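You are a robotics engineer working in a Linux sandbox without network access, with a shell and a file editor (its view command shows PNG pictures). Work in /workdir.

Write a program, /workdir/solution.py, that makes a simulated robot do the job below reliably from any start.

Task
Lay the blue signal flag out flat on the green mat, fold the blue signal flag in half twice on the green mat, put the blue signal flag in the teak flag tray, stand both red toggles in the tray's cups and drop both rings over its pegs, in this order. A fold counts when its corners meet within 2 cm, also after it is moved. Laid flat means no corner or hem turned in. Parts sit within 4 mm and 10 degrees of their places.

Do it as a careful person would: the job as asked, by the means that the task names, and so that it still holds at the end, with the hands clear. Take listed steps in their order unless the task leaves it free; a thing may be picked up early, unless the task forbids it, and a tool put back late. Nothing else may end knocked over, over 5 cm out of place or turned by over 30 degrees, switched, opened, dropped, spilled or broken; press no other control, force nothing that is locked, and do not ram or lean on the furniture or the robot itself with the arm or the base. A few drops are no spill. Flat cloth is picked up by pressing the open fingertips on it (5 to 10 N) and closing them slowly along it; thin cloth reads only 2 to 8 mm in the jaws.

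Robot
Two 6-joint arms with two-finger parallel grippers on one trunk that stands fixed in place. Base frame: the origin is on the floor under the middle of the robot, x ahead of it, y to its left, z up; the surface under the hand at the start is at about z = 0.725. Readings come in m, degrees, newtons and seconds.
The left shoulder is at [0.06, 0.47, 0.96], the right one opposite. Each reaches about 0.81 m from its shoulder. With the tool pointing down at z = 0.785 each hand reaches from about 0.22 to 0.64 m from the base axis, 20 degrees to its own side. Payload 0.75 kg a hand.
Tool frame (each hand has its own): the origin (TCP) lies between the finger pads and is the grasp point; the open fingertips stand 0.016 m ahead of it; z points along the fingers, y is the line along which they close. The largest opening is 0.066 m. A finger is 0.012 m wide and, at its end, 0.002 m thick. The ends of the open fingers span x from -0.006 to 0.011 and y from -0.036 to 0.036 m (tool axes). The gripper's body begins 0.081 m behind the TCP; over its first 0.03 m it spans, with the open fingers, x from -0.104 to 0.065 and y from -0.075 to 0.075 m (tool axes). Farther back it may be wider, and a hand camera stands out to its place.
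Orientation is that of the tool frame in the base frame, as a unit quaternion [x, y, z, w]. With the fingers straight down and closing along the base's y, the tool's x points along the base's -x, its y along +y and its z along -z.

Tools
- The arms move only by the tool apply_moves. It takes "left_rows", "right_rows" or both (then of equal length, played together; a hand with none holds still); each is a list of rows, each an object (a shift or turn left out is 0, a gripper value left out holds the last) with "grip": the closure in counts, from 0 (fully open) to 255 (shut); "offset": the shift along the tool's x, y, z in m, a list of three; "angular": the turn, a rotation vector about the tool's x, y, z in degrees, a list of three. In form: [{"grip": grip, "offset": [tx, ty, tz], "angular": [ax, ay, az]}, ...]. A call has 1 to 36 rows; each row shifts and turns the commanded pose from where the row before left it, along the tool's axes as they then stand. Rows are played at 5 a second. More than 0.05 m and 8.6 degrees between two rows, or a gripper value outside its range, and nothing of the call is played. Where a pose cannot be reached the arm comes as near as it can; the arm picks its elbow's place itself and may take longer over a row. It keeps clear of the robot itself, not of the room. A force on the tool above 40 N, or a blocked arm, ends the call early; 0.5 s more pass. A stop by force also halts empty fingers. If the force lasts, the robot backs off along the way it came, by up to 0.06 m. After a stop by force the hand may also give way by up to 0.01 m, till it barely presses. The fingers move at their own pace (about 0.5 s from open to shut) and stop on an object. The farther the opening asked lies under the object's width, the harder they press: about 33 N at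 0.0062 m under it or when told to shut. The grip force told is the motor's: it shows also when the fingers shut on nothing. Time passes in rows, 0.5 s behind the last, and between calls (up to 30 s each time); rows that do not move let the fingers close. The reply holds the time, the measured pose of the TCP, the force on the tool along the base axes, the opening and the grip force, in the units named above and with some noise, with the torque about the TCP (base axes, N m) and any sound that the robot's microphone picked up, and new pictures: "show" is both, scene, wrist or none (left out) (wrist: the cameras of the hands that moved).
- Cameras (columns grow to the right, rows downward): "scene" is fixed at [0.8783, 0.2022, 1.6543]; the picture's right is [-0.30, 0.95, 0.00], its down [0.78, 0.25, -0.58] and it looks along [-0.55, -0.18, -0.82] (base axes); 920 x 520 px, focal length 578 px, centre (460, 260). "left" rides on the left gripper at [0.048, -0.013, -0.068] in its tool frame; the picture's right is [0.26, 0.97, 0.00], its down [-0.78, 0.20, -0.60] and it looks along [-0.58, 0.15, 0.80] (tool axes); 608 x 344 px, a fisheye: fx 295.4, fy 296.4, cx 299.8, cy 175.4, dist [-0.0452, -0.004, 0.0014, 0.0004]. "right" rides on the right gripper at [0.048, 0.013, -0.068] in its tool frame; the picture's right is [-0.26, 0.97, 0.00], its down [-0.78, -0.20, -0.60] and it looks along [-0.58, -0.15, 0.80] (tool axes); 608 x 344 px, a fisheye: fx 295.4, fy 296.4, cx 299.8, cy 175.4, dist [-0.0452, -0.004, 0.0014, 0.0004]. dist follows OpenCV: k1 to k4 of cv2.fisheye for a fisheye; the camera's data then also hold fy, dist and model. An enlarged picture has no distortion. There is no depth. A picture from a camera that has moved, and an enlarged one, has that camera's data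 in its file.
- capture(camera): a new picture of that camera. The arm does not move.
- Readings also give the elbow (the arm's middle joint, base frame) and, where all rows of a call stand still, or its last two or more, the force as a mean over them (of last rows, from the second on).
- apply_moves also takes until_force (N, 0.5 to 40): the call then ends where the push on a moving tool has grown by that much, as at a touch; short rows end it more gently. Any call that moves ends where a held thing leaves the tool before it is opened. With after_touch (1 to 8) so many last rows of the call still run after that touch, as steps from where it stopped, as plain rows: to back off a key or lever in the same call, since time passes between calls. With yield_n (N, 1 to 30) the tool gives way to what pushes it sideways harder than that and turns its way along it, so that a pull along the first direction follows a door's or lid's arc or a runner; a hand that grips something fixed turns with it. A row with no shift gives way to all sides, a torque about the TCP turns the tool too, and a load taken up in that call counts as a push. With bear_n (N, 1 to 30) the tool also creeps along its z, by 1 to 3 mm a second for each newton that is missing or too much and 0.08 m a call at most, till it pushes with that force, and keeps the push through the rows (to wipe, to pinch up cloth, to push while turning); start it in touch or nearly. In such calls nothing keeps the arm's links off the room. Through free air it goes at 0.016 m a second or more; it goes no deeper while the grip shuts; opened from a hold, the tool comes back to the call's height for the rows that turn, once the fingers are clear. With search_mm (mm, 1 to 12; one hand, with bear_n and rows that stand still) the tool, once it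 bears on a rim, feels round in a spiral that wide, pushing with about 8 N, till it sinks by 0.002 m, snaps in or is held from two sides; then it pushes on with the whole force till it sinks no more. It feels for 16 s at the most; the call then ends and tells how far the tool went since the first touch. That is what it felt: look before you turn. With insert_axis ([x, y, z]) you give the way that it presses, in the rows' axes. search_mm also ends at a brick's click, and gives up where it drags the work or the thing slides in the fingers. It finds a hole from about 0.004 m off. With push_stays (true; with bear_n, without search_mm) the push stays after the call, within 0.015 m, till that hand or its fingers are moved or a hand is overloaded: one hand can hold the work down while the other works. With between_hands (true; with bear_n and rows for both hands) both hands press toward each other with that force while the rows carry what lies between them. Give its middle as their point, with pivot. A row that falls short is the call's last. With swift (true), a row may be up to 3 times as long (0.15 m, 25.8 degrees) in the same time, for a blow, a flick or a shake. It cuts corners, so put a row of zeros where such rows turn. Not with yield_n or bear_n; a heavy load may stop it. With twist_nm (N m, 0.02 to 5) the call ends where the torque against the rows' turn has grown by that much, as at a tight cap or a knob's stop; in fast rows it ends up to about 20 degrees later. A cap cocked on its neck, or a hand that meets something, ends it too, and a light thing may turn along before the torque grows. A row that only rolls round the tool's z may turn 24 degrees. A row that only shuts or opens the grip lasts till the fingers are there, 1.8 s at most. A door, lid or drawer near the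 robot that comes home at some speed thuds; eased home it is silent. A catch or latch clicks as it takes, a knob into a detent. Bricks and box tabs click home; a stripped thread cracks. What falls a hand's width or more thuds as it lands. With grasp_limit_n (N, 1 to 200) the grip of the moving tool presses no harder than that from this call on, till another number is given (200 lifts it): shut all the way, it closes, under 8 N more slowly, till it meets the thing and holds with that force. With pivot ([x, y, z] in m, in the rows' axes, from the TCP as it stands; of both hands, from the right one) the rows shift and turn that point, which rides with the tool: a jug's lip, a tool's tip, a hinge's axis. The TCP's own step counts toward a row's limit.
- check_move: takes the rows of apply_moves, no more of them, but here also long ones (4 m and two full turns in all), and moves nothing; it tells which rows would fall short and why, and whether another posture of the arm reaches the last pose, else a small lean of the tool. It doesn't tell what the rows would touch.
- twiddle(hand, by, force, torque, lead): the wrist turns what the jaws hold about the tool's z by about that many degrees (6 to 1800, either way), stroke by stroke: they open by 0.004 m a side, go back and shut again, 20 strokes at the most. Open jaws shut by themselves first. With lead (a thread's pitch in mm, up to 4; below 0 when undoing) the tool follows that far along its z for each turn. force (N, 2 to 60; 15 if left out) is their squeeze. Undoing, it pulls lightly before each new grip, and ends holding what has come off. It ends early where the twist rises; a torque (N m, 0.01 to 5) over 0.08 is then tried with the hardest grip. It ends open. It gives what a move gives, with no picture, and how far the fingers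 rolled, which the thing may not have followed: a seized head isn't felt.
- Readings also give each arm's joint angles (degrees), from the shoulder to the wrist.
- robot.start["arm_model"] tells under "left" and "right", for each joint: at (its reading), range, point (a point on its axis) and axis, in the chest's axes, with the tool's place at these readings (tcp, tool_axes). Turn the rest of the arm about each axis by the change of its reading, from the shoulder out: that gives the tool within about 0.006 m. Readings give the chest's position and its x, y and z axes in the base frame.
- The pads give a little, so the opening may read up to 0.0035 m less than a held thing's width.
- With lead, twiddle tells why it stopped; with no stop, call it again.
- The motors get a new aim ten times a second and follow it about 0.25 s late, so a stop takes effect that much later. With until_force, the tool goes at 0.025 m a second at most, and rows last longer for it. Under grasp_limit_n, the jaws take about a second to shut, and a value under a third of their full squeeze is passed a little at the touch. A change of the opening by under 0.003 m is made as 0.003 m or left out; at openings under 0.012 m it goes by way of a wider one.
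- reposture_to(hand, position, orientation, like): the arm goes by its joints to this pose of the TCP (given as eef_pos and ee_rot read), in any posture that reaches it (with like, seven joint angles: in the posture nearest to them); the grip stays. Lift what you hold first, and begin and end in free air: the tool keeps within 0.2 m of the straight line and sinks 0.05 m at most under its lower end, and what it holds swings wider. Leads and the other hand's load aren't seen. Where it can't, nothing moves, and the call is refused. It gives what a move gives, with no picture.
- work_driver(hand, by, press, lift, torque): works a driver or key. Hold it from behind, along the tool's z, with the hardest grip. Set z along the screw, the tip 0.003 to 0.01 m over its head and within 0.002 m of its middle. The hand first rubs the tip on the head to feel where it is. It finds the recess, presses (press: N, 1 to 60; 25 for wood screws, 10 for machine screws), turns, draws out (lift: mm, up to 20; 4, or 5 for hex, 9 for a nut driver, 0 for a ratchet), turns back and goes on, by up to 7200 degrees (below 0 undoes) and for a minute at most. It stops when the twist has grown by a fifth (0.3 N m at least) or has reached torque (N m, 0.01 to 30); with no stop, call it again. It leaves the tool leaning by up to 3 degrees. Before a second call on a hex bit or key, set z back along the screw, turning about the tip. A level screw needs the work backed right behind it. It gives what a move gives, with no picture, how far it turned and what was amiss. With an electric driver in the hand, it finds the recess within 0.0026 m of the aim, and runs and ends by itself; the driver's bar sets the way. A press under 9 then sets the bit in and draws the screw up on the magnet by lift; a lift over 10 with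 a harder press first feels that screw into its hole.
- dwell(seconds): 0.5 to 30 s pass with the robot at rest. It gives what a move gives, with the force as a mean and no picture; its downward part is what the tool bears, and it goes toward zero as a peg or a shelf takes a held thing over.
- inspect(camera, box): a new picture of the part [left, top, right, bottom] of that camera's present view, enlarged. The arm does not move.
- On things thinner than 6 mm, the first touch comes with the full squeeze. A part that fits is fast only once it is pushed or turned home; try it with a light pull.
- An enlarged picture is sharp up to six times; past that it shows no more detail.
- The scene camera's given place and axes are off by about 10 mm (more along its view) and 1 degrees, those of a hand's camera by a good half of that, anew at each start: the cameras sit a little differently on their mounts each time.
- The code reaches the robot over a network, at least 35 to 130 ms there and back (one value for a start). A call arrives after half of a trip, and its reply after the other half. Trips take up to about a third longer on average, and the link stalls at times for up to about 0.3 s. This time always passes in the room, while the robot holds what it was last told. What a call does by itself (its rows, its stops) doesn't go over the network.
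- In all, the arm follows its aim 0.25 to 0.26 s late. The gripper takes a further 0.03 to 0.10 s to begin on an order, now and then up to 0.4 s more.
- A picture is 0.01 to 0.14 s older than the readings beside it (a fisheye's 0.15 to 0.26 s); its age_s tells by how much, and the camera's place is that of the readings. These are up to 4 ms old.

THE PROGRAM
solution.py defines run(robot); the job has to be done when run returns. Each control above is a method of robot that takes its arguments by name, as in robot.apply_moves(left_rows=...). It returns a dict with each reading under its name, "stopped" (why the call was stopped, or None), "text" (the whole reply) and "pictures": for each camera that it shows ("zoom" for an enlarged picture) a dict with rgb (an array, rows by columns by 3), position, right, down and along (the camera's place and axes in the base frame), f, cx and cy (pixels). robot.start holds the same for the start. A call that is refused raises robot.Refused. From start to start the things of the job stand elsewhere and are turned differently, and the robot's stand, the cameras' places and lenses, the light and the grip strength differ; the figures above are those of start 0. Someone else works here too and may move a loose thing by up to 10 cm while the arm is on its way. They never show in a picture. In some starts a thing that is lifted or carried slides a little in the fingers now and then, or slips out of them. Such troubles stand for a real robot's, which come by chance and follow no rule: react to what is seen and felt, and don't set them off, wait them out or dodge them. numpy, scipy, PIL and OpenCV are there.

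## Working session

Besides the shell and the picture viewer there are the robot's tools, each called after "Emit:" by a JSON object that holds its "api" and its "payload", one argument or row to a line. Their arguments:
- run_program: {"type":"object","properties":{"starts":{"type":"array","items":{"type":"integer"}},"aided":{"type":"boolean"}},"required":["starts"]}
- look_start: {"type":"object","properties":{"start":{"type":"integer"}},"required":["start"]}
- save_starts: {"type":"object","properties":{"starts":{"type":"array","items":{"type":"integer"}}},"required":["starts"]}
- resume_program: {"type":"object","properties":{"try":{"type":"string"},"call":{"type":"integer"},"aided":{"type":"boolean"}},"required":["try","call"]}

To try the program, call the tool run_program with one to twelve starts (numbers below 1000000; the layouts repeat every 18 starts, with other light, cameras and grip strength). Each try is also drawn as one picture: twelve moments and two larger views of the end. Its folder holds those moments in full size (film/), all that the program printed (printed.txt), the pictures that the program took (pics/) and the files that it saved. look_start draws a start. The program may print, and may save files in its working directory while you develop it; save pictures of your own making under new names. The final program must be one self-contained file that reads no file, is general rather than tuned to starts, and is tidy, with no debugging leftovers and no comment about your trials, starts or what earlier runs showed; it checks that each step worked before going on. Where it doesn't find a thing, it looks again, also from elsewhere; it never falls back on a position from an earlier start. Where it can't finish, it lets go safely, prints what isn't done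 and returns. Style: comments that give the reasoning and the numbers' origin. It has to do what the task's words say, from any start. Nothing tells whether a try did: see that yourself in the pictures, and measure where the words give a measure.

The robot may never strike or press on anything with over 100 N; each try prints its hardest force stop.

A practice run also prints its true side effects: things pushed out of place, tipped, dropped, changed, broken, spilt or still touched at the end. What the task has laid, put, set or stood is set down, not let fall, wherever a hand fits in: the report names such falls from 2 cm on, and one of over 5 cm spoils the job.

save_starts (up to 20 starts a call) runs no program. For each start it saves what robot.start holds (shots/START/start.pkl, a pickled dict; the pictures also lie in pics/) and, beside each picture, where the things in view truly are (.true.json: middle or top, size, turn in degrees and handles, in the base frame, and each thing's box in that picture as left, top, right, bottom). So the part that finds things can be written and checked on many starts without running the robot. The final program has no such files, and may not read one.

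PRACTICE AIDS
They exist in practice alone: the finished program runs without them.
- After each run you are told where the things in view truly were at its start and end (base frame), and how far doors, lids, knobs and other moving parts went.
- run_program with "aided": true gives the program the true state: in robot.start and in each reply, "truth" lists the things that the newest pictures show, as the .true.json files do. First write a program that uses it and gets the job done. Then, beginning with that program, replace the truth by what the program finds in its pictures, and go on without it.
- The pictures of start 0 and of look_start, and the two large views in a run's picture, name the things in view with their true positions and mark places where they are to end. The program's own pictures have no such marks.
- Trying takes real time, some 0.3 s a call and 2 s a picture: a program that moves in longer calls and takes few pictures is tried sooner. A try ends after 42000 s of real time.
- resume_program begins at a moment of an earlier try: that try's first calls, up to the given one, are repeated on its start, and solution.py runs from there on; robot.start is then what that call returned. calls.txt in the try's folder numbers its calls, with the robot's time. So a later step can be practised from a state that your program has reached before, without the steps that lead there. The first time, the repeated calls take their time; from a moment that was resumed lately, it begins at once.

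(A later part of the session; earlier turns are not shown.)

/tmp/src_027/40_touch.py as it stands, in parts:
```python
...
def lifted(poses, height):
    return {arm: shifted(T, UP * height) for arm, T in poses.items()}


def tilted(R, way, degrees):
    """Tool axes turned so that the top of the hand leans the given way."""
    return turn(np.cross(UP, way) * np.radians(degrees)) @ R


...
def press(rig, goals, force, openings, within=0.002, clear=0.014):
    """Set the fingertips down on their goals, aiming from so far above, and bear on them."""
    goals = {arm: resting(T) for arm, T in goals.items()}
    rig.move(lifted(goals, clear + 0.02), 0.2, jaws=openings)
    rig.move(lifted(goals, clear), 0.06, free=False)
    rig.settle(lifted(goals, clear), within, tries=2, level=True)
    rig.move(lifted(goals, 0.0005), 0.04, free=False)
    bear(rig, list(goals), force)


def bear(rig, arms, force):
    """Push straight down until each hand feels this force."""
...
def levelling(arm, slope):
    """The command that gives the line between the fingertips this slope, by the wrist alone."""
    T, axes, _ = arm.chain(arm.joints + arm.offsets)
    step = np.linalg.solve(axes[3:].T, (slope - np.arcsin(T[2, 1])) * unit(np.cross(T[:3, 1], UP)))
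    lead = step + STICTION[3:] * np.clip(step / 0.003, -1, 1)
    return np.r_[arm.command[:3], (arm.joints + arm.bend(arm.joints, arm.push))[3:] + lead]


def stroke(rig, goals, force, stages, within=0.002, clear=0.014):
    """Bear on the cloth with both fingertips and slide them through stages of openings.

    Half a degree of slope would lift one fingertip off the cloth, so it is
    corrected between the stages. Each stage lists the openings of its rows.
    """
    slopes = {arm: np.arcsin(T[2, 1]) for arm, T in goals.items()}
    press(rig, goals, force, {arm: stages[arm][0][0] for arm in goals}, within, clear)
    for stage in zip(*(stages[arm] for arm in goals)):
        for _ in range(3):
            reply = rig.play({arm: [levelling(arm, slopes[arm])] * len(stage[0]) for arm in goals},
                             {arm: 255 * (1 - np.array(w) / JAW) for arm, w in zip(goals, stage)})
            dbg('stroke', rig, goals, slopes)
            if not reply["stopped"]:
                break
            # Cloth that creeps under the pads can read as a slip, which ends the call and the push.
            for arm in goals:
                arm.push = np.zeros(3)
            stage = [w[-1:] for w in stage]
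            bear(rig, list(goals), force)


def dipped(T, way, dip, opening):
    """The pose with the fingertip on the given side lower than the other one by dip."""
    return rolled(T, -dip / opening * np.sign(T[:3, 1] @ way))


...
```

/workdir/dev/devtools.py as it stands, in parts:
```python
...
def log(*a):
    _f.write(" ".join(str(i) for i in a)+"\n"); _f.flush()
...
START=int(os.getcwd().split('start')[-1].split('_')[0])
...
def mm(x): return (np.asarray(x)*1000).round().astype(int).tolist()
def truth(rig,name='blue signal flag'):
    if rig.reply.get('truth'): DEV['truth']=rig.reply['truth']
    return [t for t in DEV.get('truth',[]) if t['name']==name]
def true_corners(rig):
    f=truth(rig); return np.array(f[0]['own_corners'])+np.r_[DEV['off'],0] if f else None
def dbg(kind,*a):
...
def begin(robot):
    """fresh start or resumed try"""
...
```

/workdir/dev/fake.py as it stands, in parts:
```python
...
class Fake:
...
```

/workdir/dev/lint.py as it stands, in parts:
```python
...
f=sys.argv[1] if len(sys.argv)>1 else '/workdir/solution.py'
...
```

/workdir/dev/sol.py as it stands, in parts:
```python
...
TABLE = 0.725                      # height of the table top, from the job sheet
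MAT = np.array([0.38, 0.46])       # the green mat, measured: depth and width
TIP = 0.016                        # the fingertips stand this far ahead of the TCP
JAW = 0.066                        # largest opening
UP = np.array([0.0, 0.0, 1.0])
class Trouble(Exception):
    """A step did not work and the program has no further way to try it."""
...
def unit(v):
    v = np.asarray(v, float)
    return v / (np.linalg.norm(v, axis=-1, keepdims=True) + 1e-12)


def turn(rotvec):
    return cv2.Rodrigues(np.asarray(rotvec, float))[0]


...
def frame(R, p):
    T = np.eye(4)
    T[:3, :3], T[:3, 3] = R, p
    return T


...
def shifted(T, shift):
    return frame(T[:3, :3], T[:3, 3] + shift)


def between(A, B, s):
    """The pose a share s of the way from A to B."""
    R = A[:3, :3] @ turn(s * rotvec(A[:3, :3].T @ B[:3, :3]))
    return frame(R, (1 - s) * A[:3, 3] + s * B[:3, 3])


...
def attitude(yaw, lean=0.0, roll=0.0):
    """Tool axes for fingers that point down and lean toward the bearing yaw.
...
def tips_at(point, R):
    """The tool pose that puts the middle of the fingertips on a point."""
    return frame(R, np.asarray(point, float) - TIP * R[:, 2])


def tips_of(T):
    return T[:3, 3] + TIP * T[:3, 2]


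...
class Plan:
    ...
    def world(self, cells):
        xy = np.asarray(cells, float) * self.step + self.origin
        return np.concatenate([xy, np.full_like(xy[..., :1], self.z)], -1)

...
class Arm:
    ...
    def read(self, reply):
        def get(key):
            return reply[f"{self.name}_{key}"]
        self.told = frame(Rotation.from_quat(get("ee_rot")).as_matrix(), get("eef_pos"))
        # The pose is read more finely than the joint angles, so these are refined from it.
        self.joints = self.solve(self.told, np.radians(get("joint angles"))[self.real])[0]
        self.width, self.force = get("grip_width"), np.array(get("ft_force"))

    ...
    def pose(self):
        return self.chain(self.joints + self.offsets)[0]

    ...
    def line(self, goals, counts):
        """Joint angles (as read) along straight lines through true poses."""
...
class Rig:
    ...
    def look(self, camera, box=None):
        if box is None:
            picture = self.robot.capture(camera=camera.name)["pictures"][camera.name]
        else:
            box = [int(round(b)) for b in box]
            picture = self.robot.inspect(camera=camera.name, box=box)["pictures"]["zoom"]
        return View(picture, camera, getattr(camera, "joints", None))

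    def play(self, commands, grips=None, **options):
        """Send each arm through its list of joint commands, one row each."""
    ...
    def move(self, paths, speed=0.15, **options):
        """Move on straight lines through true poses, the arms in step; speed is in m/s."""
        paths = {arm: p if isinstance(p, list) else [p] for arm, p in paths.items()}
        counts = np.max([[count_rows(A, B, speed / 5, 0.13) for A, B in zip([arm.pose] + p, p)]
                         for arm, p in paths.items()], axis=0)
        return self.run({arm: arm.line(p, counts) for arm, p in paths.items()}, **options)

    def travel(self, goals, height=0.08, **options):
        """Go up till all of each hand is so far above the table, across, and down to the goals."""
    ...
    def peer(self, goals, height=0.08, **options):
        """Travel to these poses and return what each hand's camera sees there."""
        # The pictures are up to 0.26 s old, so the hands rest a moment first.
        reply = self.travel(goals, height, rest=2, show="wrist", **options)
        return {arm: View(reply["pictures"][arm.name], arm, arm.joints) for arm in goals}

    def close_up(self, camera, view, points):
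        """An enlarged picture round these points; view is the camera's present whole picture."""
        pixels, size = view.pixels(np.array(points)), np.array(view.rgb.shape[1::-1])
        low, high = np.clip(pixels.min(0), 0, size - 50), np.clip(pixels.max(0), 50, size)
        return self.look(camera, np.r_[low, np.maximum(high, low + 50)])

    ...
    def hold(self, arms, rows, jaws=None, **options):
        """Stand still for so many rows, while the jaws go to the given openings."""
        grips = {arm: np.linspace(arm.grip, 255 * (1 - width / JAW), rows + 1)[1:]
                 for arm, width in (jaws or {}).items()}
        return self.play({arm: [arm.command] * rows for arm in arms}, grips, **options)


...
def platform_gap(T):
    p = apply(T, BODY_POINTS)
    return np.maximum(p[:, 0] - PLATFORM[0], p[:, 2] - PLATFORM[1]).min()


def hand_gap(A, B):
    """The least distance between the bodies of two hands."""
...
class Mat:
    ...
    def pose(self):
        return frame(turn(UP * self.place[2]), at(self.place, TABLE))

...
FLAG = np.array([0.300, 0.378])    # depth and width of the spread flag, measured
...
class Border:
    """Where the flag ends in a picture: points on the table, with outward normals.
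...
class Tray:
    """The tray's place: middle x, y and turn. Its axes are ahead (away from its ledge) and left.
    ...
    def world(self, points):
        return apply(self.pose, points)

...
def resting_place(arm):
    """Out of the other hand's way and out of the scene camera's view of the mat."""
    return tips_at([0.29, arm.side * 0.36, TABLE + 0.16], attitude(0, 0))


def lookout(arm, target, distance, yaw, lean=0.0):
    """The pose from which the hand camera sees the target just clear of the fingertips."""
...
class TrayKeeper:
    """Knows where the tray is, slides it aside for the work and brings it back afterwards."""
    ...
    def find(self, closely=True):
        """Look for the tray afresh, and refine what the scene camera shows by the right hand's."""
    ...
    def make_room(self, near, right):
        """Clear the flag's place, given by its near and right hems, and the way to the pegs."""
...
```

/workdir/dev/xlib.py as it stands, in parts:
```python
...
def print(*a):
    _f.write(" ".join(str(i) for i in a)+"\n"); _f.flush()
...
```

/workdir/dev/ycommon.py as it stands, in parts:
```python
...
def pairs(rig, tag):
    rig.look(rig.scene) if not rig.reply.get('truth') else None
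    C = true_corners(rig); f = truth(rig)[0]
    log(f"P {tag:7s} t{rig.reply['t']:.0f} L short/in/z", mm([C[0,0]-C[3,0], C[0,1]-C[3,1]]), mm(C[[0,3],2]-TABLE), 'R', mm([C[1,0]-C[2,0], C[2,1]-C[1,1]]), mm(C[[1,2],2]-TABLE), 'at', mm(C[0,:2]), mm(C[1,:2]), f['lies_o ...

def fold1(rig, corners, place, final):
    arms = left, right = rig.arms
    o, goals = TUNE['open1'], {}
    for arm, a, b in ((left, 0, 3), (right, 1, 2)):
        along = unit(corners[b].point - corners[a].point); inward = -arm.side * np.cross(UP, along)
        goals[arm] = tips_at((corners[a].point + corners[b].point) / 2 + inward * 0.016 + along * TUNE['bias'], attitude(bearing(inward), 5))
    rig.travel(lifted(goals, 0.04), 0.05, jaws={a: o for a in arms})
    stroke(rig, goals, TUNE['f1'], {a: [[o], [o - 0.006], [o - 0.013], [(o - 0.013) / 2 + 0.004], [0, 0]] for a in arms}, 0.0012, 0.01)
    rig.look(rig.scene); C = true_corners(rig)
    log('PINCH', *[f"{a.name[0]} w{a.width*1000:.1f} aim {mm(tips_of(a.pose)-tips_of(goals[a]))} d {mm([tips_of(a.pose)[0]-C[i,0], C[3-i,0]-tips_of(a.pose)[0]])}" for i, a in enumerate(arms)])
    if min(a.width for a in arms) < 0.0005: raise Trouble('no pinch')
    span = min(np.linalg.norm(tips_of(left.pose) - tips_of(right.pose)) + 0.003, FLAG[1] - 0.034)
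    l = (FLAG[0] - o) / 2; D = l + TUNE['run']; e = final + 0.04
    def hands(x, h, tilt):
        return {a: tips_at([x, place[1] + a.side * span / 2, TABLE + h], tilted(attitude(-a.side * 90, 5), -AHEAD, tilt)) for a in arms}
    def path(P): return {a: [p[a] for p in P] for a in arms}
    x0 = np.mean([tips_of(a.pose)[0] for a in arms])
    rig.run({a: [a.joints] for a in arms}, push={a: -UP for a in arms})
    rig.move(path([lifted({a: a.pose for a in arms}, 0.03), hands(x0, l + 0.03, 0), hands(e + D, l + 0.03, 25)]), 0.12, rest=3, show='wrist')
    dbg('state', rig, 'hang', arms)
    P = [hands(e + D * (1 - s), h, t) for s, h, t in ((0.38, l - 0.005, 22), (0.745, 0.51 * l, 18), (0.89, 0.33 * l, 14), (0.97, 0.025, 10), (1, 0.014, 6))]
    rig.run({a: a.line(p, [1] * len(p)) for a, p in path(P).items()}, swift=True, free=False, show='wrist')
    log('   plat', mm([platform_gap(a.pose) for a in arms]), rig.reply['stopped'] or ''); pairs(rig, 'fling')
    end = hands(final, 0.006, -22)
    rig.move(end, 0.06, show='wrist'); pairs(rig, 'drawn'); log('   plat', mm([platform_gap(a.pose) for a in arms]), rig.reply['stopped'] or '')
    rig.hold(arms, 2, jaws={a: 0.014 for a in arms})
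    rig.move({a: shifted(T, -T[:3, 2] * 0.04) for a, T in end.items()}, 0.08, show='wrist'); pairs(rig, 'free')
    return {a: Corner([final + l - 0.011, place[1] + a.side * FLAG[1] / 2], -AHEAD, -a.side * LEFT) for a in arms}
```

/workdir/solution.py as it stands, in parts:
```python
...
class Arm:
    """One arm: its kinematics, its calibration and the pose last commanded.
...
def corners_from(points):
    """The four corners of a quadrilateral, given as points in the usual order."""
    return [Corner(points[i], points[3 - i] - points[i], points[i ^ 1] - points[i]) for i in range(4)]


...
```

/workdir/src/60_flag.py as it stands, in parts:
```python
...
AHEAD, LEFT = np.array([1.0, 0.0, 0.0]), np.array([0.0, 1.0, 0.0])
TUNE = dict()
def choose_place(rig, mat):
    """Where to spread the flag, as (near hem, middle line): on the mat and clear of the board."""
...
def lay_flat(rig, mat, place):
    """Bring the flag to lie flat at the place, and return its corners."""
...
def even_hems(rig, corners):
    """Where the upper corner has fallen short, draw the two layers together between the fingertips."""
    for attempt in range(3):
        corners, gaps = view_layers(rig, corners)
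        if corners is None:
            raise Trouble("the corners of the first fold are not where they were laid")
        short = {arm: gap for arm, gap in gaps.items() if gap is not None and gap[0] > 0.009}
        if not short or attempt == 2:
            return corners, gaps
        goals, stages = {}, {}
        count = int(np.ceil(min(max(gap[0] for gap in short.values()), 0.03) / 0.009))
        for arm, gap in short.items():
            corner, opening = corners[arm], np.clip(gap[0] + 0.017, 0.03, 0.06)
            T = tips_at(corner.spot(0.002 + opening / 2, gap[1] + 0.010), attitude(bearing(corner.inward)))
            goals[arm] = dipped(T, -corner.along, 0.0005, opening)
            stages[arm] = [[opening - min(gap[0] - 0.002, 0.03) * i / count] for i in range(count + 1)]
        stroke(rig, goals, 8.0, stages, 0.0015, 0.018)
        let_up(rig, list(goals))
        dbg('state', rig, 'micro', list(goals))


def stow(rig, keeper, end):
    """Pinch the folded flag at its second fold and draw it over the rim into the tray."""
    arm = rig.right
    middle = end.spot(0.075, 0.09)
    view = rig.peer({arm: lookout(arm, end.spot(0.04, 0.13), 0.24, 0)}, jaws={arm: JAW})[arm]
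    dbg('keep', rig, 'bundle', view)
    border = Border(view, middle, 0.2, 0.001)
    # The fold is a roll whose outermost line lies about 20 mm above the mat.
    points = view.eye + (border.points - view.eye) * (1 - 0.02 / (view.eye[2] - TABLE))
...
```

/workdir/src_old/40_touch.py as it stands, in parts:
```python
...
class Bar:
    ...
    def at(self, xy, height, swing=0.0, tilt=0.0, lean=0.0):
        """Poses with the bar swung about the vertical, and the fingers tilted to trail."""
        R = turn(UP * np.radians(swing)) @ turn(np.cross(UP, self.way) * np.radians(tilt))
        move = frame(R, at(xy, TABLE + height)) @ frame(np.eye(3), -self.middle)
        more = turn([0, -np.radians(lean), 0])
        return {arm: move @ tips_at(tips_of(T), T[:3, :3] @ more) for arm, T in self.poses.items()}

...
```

```bash
cd /workdir; python3 - <<'E'
s=open('src/40_touch.py').read()
old=s[s.index('def stroke('):s.index('def dipped')]
new='''def stroke(rig, goals, force, stages):
    """Slide the bearing fingertips through stages of openings; each stage lists those of its rows.

    Half a degree of slope would lift one fingertip off the cloth, so it is
    corrected between the stages.
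    """
    slopes = {arm: np.arcsin(T[2, 1]) for arm, T in goals.items()}
    for stage in zip(*(stages[arm] for arm in goals)):
        for _ in range(3):
            reply = rig.play({arm: [levelling(arm, slopes[arm])] * len(stage[0]) for arm in goals},
                             {arm: 255 * (1 - np.array(w) / JAW) for arm, w in zip(goals, stage)})
            dbg('stroke', rig, goals, slopes)
            if not reply["stopped"]:
                break
            # Cloth that creeps under the pads can read as a slip, which ends the call and the push.
            for arm in goals:
                arm.push = np.zeros(3)
            stage = [w[-1:] for w in stage]
            bear(rig, list(goals), force)


def pinch(rig, goals, force, opening):
    """Shut the bearing fingers slowly; a ridge of cloth rises between them."""
    stages = [[opening], [opening - 0.006], [opening - 0.013], [opening / 2 - 0.0025], [0, 0]]
    stroke(rig, goals, force, {arm: stages for arm in goals})


'''
s=s.replace(old,new); open('src/40_touch.py','w').write(s)
s=open('src/60_flag.py').read()
s=s.replace("        stroke(rig, goals, 8.0, stages, 0.0015, 0.018)\n","        press(rig, goals, 8.0, {arm: stages[arm][0][0] for arm in goals}, 0.0015, 0.018)\n        stroke(rig, goals, 8.0, stages)\n")
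s=s[:s.index('def stow(')].rstrip()+'\n'
open('src/60_flag.py','w').write(s)
s=open('dev/ycommon.py').read()
s=s.replace("    stroke(rig, goals, TUNE['f1'], {a: [[o], [o - 0.006], [o - 0.013], [(o - 0.013) / 2 + 0.004], [0, 0]] for a in arms}, 0.0012, 0.01)\n","    press(rig, goals, TUNE['f1'], {a: o for a in arms}, 0.0012, 0.01); pinch(rig, goals, TUNE['f1'], o)\n")
s=s.replace("e = final + 0.04","e = final + 0.03").replace(", show='wrist')\n    dbg('state', rig, 'hang', arms)",")").replace("; pairs(rig, 'fling')","").replace("free=False, show='wrist')","free=False)").replace("    rig.move(end, 0.06, show='wrist'); pairs(rig, 'drawn'); log('   plat', mm([platform_gap(a.pose) for a in arms]), rig.reply['stopped'] or '')\n","    rig.move(end, 0.06)\n")
open('dev/ycommon.py','w').write(s)
E
cat > dev/y6.py <<'E'
def toe_at(point, R):
    return frame(R, np.asarray(point, float) - R @ [0.0085, 0, TIP])

def far_hem(rig, arm, point, tag):
    view = rig.look(arm); dbg('keep', rig, tag, view)
    dbg('keep', rig, tag + 'z', rig.close_up(arm, view, [point + [x, y, 0] for x in (-0.03, 0.015) for y in (-0.04, 0.04)]))
    hem = Border(view, point, 0.06, 0.0005).hem(point - LEFT * 0.05, LEFT, AHEAD, 0.1, 0.015)
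    return None if hem is None else hem[0] + hem[1] * 0.05

def shape(rig, tag):
    C = true_corners(rig); f = truth(rig)[0]; D = np.linalg.norm(C[:, None] - C, axis=2) * 1000; m = C.mean(0) * [1, 1, 0] + TABLE * UP
    log(f"Q {tag:7s} t{rig.reply['t']:.0f} MAX {D.max():.0f} at {mm(m[:2])} {mm(C - m)} open {f['lies_open']} top {f['top_z']}".replace(', ', ','), *[f"w{a.width*1000:.1f}" for a in rig.arms], (rig.reply['stopped'] or '')[:60])

def fold2(rig, far):
    near = rig.left if far is rig.right else rig.right; arms = [near, far]; o = 0.044; mode = TUNE['mode']
    C = true_corners(rig); y = C[:, 1].mean() - 0.001
    hem = at([max(C[:2, 0].mean(), C[2:, 0].mean()), y], TABLE); offset = C[:2, 0].mean() - C[2:, 0].mean()
    N = toe_at([C[:, 0].mean() - 0.149 + 0.014, y, TABLE], attitude(0, 30)); N = shifted(N, UP * (TABLE - tips_of(N)[2]))
    def far_pose(hem):
        if mode == 0:
            T = toe_at(hem - AHEAD * min(max(offset, 0.004) / 2, 0.005), attitude(0, 10)); return shifted(T, UP * (TABLE - tips_of(T)[2]))
        R = attitude(-far.side * mode, 8 if mode < 60 else 20); way = unit(R[:, 1] * [1, 1, 0]) * -np.sign(R[0, 1])
        return dipped(tips_at(hem + AHEAD * (0.006 + way[0] * TUNE['o2'] / 2), R), -way, 0.0006, TUNE['o2'])
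    goals = {near: N, far: far_pose(hem)}; op = {near: o, far: o if mode == 0 else TUNE['o2']}
    rig.travel({far: resting_place(far)}, 0.08); rig.travel({near: shifted(N, UP * 0.04)}, 0.08, jaws={near: o})
    rig.travel({far: shifted(goals[far], UP * 0.04)}, 0.1, jaws={far: op[far]}, rest=2)
    seen = far_hem(rig, far, hem, 'hem'); log('   hem', None if seen is None else mm(seen - hem), 'offset', mm(offset), 'gap', mm(hand_gap(near.pose, far.pose)))
    if seen is not None: hem = at([seen[0], y], TABLE); goals[far] = far_pose(hem)
    aims = dict(goals)
    for attempt in range(3):
        press(rig, aims, TUNE['f2'], op, 0.0012, 0.016 if attempt == 0 else 0.008)
        seen = far_hem(rig, far, hem, 'down') if mode == 0 else None
        miss = {a: (tips_of(a.pose) - tips_of(goals[a])) * [1, 1, 0] for a in arms}
        if seen is not None: miss[far][0] -= seen[0] - hem[0]
        log('   miss', *[(miss[a][:2] * 1000).round(1) for a in arms], None if seen is None else round((seen - hem)[0] * 1000, 1))
        if attempt == 2 or abs(miss[far][0]) < (0.0013 if mode == 0 else 0.003) and max(abs(m[1]) for m in miss.values()) < 0.004: break
        aims = {a: shifted(aims[a], -miss[a]) for a in arms}; rig.run({a: [a.joints] * 2 for a in arms}, push={a: -UP for a in arms}); rig.move(lifted({a: a.pose for a in arms}, 0.008), 0.04)
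    if mode == 0: pinch(rig, goals, TUNE['f2'], o)
    else:
        R = goals[far][:3, :3]; way = unit(R[:, 1] * [1, 1, 0]) * -np.sign(R[0, 1])
        stroke(rig, {far: goals[far]}, TUNE['f2'], {far: [[op[far]]]})
        rig.move({far: tips_at(tips_of(far.pose) + way * (op[far] - 0.004) / 2, R)}, 0.014, push={far: -TUNE['f2'] * UP}, jaws={far: 0}, rest=2)
        pinch(rig, {near: N}, TUNE['f2'], o)
    dbg('wrist', rig, 'shut', far); dbg('wrist', rig, 'shut', near); rig.look(rig.scene); shape(rig, 'pinched')
    mid = (tips_of(near.pose) + tips_of(far.pose)) / 2
    rel = {a: shifted(a.pose, -mid) for a in arms}
    for a in arms: rel[a][1, 3] -= (tips_of(a.pose) - mid)[1]
    s = far.side; l = (FLAG[1] - o) / 2; final = TUNE['final']; e = final + 0.02; D = l + TUNE['run2']
    def pair(x, y, h, yaw, tilt):
        P = frame(tilted(turn(UP * np.radians(s * yaw)), -AHEAD, tilt), [x, y, TABLE + h]); return {a: P @ rel[a] for a in arms}
    def path(P): return {a: [p[a] for p in P] for a in arms}
    rig.run({a: [a.joints] for a in arms}, push={a: -UP for a in arms})
    rig.move(path([pair(mid[0], mid[1], 0.03, 0, 0), pair(mid[0] - 0.01, mid[1], 0.09, 0, 0)]), 0.1, rest=1, show='both'); shape(rig, 'half'); snap2(rig, 'half', mid)
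    top = l + 0.035
    rig.move(path([pair(mid[0] - 0.02, s * 0.04, top, 10, 0), pair(0.42, s * 0.05, top, 45, 0), pair(0.47, s * 0.06, top, 90, 10), pair(e + D, s * 0.065, top, 90, 30)]), 0.12, rest=3, show='wrist'); shape(rig, 'hang'); snap2(rig, 'hang', [e + D, s * 0.06, 0])
    y1 = s * 0.04
    P = [pair(e + D * (1 - u), s * 0.065 + (y1 - s * 0.065) * u * 0.5, h, 90, t) for u, h, t in ((0.38, l - 0.005, 25), (0.745, 0.51 * l, 20), (0.89, 0.33 * l, 15), (0.97, 0.03, 10), (1, 0.016, 6))]
    rig.run({a: a.line(p, [1] * len(p)) for a, p in path(P).items()}, swift=True, free=False)
    end = pair(final, (y1 + s * 0.065) / 2, 0.008, 90, 0)
    rig.move(end, 0.06, show='wrist'); shape(rig, 'laid'); log('   plat', mm([platform_gap(a.pose) for a in arms]))
    rig.hold(arms, 2, jaws={a: 0.016 for a in arms})
    rig.move({a: shifted(T, -T[:3, 2] * 0.05) for a, T in end.items()}, 0.08)
    rig.travel({rig.left: resting_place(rig.left), rig.right: shifted(rig.right.pose, UP * 0.03 - LEFT * 0.03)}, 0.08)
    c = at([final + 0.06, (y1 + s * 0.065) / 2], TABLE)
    v = rig.peer({rig.right: lookout(rig.right, c, 0.26, 0)}, jaws={rig.right: JAW})[rig.right]; shape(rig, 'FOLD2'); dbg('keep', rig, 'FOLD2', v)
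    dbg('keep', rig, 'FOLD2z', rig.close_up(rig.right, v, [c + [x, y, 0] for x in (-0.12, 0.14) for y in (-0.1, 0.1)]))
    return c

def snap2(rig, tag, c):
    if 'sv' not in DEV: DEV['sv'] = rig.look(rig.scene)
    dbg('keep', rig, tag, rig.close_up(rig.scene, DEV['sv'], [[c[0] + x, c[1] + y, TABLE + z] for x in (-0.1, 0.1) for y in (-0.18, 0.18) for z in (0, 0.2)]))

def stow(rig, keeper, c):
    arm = rig.right; C = true_corners(rig); apex = C[:, 0].mean() - 0.184; o = TUNE['o3']; tray = keeper.tray
    lean = 0 if c[1] < 0 else -15
    T = dipped(tips_at([apex - 0.012 + o / 2, c[1] + TUNE['y3'], TABLE], attitude(-90, lean)), -AHEAD, 0.0007, o)
    rig.travel({arm: shifted(T, UP * 0.06)}, 0.06, jaws={arm: o})
    press(rig, {arm: T}, 6.0, {arm: o}, 0.002, 0.03); stroke(rig, {arm: T}, 6.0, {arm: [[o]]}); dbg('wrist', rig, '3down', arm)
    E = tips_at(tips_of(arm.pose) + AHEAD * (o - 0.005) / 2, T[:3, :3])
    rig.move({arm: E}, 0.016, push={arm: -6.0 * UP}, jaws={arm: 0}, rest=2, show='wrist'); shape(rig, 'scooped'); dbg('wrist', rig, '3shut', arm)
    rig.run({arm: [arm.joints]}, push={arm: -UP}); h = TUNE['carry']
    def hand(left, height, tilt):
        return tips_at(tray.world(Tray.INSIDE * [1, 0, 0] + [TUNE['y3'] * -1, left, height]), tilted(attitude(tray.yaw, 0), -tray.pose[:3, 1], tilt))
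    first = shifted(E, UP * 0.04); second = between(first, hand(0.16, h, 20), 0.5); second[2, 3] = TABLE + h + TIP
    rig.move({arm: [first, second, hand(0.16, h, 20), hand(0.06, max(0.055, h * 0.7), 20), hand(-0.075, 0.035, 5), hand(-0.075, 0.016, 0)]}, 0.1, show='wrist'); shape(rig, 'in')
    rig.hold([arm], 2, jaws={arm: 0.024})
    v = rig.peer({arm: lookout(arm, tray.world([-0.03, 0, 0]), 0.28, tray.yaw, -5)}, jaws={arm: JAW})[arm]; dbg('keep', rig, 'TRAY', v); shape(rig, 'TRAY')

@guarded
def run(robot):
    rig,mat=begin(robot); k=ORDER.index(START); m=(k+k//4)%4
    TUNE.update(open1=0.044,f1=9.0,run=0.1,mode=[0,45,0,90][m],bias=[0.008,0.004,0.010,0.004][m],o2=[0,0.04,0,0.036][m],f2=9.0,run2=[0.09,0.06][k%2],
                o3=[0.064,0.05][k//2%2],y3=[0,0,-0.03][k//4],carry=[0.06,0.12][k%2],final=max(0.30,mat.place[0]-MAT[0]/2+0.04))
    log('mode',*[f'{a}={b}' for a,b in TUNE.items()][3:])
    place=choose_place(rig,mat); log('place',place,mat.place); far=rig.right if mat.place[1]<0.02 else rig.left
    keeper=TrayKeeper(rig)
    if rig.reply['t']<1:
        rig.travel({arm: resting_place(arm) for arm in rig.arms})
        place=choose_place(rig,mat); y0=np.clip(far.side*0.035,mat.place[1]-0.037,mat.place[1]+0.037)
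        keeper.find(); keeper.make_room(0.32,min(place[1],y0)-FLAG[1]/2-0.012)
        corners=lay_flat(rig,mat,place)
        ends=fold1(rig,corners,[place[0],y0],0.33)
    else: keeper.find()
    pairs(rig,'FOLD1')
    if np.ptp(true_corners(rig)[:,0])>0.04: raise Trouble('fold 1')
    c=fold2(rig,far)
    if np.ptp(true_corners(rig),axis=0).max()<0.07: stow(rig,keeper,c)
ORDER=[216,217,218,219,220,221,222,223,224,228,230,232]
E
python3 dev/build.py dev/ycommon.py dev/y6.py && python3 dev/lint.py; cat dev/ycommon.py | sed -n 10,40p; cat dev/fake.py | head -30
```

```text
def fold1(rig, corners, place, final):
    arms = left, right = rig.arms
    o, goals = TUNE['open1'], {}
    for arm, a, b in ((left, 0, 3), (right, 1, 2)):
        along = unit(corners[b].point - corners[a].point); inward = -arm.side * np.cross(UP, along)
        goals[arm] = tips_at((corners[a].point + corners[b].point) / 2 + inward * 0.016 + along * TUNE['bias'], attitude(bearing(inward), 5))
    rig.travel(lifted(goals, 0.04), 0.05, jaws={a: o for a in arms})
    press(rig, goals, TUNE['f1'], {a: o for a in arms}, 0.0012, 0.01); pinch(rig, goals, TUNE['f1'], o)
    rig.look(rig.scene); C = true_corners(rig)
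    log('PINCH', *[f"{a.name[0]} w{a.width*1000:.1f} aim {mm(tips_of(a.pose)-tips_of(goals[a]))} d {mm([tips_of(a.pose)[0]-C[i,0], C[3-i,0]-tips_of(a.pose)[0]])}" for i, a in enumerate(arms)])
    if min(a.width for a in arms) < 0.0005: raise Trouble('no pinch')
    span = min(np.linalg.norm(tips_of(left.pose) - tips_of(right.pose)) + 0.003, FLAG[1] - 0.034)
    l = (FLAG[0] - o) / 2; D = l + TUNE['run']; e = final + 0.03
    def hands(x, h, tilt):
        return {a: tips_at([x, place[1] + a.side * span / 2, TABLE + h], tilted(attitude(-a.side * 90, 5), -AHEAD, tilt)) for a in arms}
    def path(P): return {a: [p[a] for p in P] for a in arms}
    x0 = np.mean([tips_of(a.pose)[0] for a in arms])
    rig.run({a: [a.joints] for a in arms}, push={a: -UP for a in arms})
    rig.move(path([lifted({a: a.pose for a in arms}, 0.03), hands(x0, l + 0.03, 0), hands(e + D, l + 0.03, 25)]), 0.12, rest=3)
    P = [hands(e + D * (1 - s), h, t) for s, h, t in ((0.38, l - 0.005, 22), (0.745, 0.51 * l, 18), (0.89, 0.33 * l, 14), (0.97, 0.025, 10), (1, 0.014, 6))]
    rig.run({a: a.line(p, [1] * len(p)) for a, p in path(P).items()}, swift=True, free=False)
    log('   plat', mm([platform_gap(a.pose) for a in arms]), rig.reply['stopped'] or '')
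    end = hands(final, 0.006, -22)
    rig.move(end, 0.06)
    rig.hold(arms, 2, jaws={a: 0.014 for a in arms})
    rig.move({a: shifted(T, -T[:3, 2] * 0.04) for a, T in end.items()}, 0.08, show='wrist'); pairs(rig, 'free')
    return {a: Corner([final + l - 0.011, place[1] + a.side * FLAG[1] / 2], -AHEAD, -a.side * LEFT) for a in arms}

"""A kinematic stand-in for syntax/reach checks: replays pictures, moves perfectly."""
import pickle,sys,os,numpy as np,json
from scipy.spatial.transform import Rotation as Rot
class Fake:
    class Refused(Exception): pass
    def __init__(s,start):
        s.start=pickle.load(open(f'/workdir/shots/{start}/start.pkl','rb')); s.start['truth']=json.load(open(f'/workdir/shots/{start}/pics/000_scene.true.json'))['things']; s.r=dict(s.start)
    def apply_moves(s,**k):
        r=dict(s.r)
        for h in('left','right'):
            p=np.array(r[h+'_eef_pos']);R=Rot.from_quat(r[h+'_ee_rot']);rows=k.get(h+'_rows',[]); assert len(rows)<=36
            for w in rows:
                assert np.linalg.norm(w['offset'])<=0.05*(3 if k.get('swift') else 1) and np.linalg.norm(w['angular'])<=8.6*(3 if k.get('swift') else 1) and 0<=w.get('grip',0)<=255,w
                p=p+R.apply(w['offset']);R=R*Rot.from_rotvec(w['angular'],degrees=True); r['t']+=0.2/len([x for x in k if x.endswith('rows')])
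                a=s.arms[h]; q,ok=a.solve(s.S.frame(R.as_matrix(),p),np.radians(r[h+'_joint angles'])[a.real]); 
                if not ok: print('unreachable',h,p)
                J=np.zeros(7);J[a.real]=np.degrees(q);r[h+'_joint angles']=J
                if 'grip' in w: r[h+'_grip_width']=0.066*(1-w['grip']/255)
            r[h+'_eef_pos']=p;r[h+'_ee_rot']=R.as_quat(); r[h+'_ft_force']=[0,0,s.arms[h].felt]
        r['t']+=0.5; s.r=r; return r
    def capture(s,camera): return s.r
    def inspect(s,camera,box): return {'pictures':{'zoom':s.start['pictures'][camera]}}
if __name__=='__main__':
    st=int(sys.argv[1]); d=f'/tmp/fake_start{st}'; os.makedirs(d,exist_ok=True); os.chdir(d); sys.path.insert(0,'/workdir')
    import solution as S
    f=Fake(st%18); f.S=S; f.arms={h:S.Arm(h,f.start) for h in('left','right')}
    for a in f.arms.values(): a.felt=0
    S.STIFFNESS=S.STIFFNESS*1e4; S.STICTION=S.STICTION*1e-3; S.bear=lambda *a:None
    def cal(rig):
        for a in rig.arms: a.fingers=None
```

```bash
cd /workdir; cat > dev/dry6.py <<'E'
import sys,os; st=int(sys.argv[1]); d=f'/tmp/fake_start{st}'; os.makedirs(d,exist_ok=True); os.chdir(d); sys.path[:0]=['/workdir','/workdir/dev']
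import solution as S, numpy as np
from fake import Fake
f=Fake(st); f.S=S; f.arms={h:S.Arm(h,f.start) for h in('left','right')}
for a in f.arms.values(): a.felt=0
f.start['stopped']=f.r['stopped']=None
S.STIFFNESS=S.STIFFNESS*1e4; S.STICTION=S.STICTION*1e-3; S.bear=lambda *a:None
y=float(sys.argv[2]); C=[np.array([[0.45,y+0.189,0.725],[0.45,y-0.189,0.725],[0.442,y-0.189,0.725],[0.442,y+0.189,0.725]])]
S.true_corners=lambda rig:C[0]
S.lay_flat=lambda *a:S.corners_from([S.at([0.42+w[0]*0.15,y+w[1]*0.189],0.725) for w in S.DIAGONALS])
class K:
    def __init__(s,r): s.tray=S.Tray([0.4,-0.43,0.2])
    def find(s): pass
    def make_room(s,*a): pass
S.TrayKeeper=K; f1=S.fold1; f2=S.fold2
def fold1(*a):
    try: f1(*a)
    except S.Trouble: pass
S.fold1=fold1
def fold2(*a):
    c=f2(*a); C[0]=np.array([[0.46,c[1],0.725]]*4); return c
S.fold2=fold2
S.run(f); print(open('log.txt').read())
E
for a in "216 -0.032" "217 -0.035" "228 0.068" "219 -0.035" "230 -0.058" "218 0.035"; do python3 dev/dry6.py $a | grep -E "mode|UNREACH|Error|File|TROUBLE|CRASH|plat|hem|TRAY" | cut -c1-150; done
```

```text
mode mode=0 bias=0.008 o2=0 f2=9.0 run2=0.09 o3=0.064 y3=0 carry=0.06 final=0.3
   hem None offset 8 gap 38
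   plat [44, 44]
Q TRAY    t66 MAX 0 at [460,-53] [[0,0,0],[0,0,0],[0,0,0],[0,0,0]] open 0.63 top 0.755 w16.0 w66.0 
mode mode=45 bias=0.004 o2=0.04 f2=9.0 run2=0.06 o3=0.064 y3=0 carry=0.12 final=0.31140376100480327
   hem None offset 8 gap 30
   plat [55, 45]
Q TRAY    t68 MAX 0 at [460,-53] [[0,0,0],[0,0,0],[0,0,0],[0,0,0]] open 0.63 top 0.755 w16.0 w66.0 
mode mode=90 bias=0.004 o2=0.036 f2=9.0 run2=0.06 o3=0.064 y3=-0.03 carry=0.12 final=0.3
   hem None offset 8 gap 29
   plat [44, 23]
Q TRAY    t70 MAX 0 at [460,53] [[0,0,0],[0,0,0],[0,0,0],[0,0,0]] open 0.63 top 0.755 w16.0 w66.0 
mode mode=90 bias=0.004 o2=0.036 f2=9.0 run2=0.06 o3=0.05 y3=0 carry=0.12 final=0.3
   hem None offset 8 gap 29
   plat [44, 23]
Q TRAY    t68 MAX 0 at [460,-53] [[0,0,0],[0,0,0],[0,0,0],[0,0,0]] open 0.63 top 0.755 w16.0 w66.0 
mode mode=0 bias=0.008 o2=0 f2=9.0 run2=0.09 o3=0.05 y3=-0.03 carry=0.06 final=0.31403143166059466
   hem None offset 8 gap 38
   plat [58, 58]
Q TRAY    t66 MAX 0 at [460,-53] [[0,0,0],[0,0,0],[0,0,0],[0,0,0]] open 0.63 top 0.755 w16.0 w66.0 
mode mode=0 bias=0.01 o2=0 f2=9.0 run2=0.09 o3=0.05 y3=0 carry=0.06 final=0.3
   hem None offset 8 gap 38
   plat [44, 44]
Q TRAY    t67 MAX 0 at [460,53] [[0,0,0],[0,0,0],[0,0,0],[0,0,0]] open 0.63 top 0.755 w16.0 w66.0 
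```

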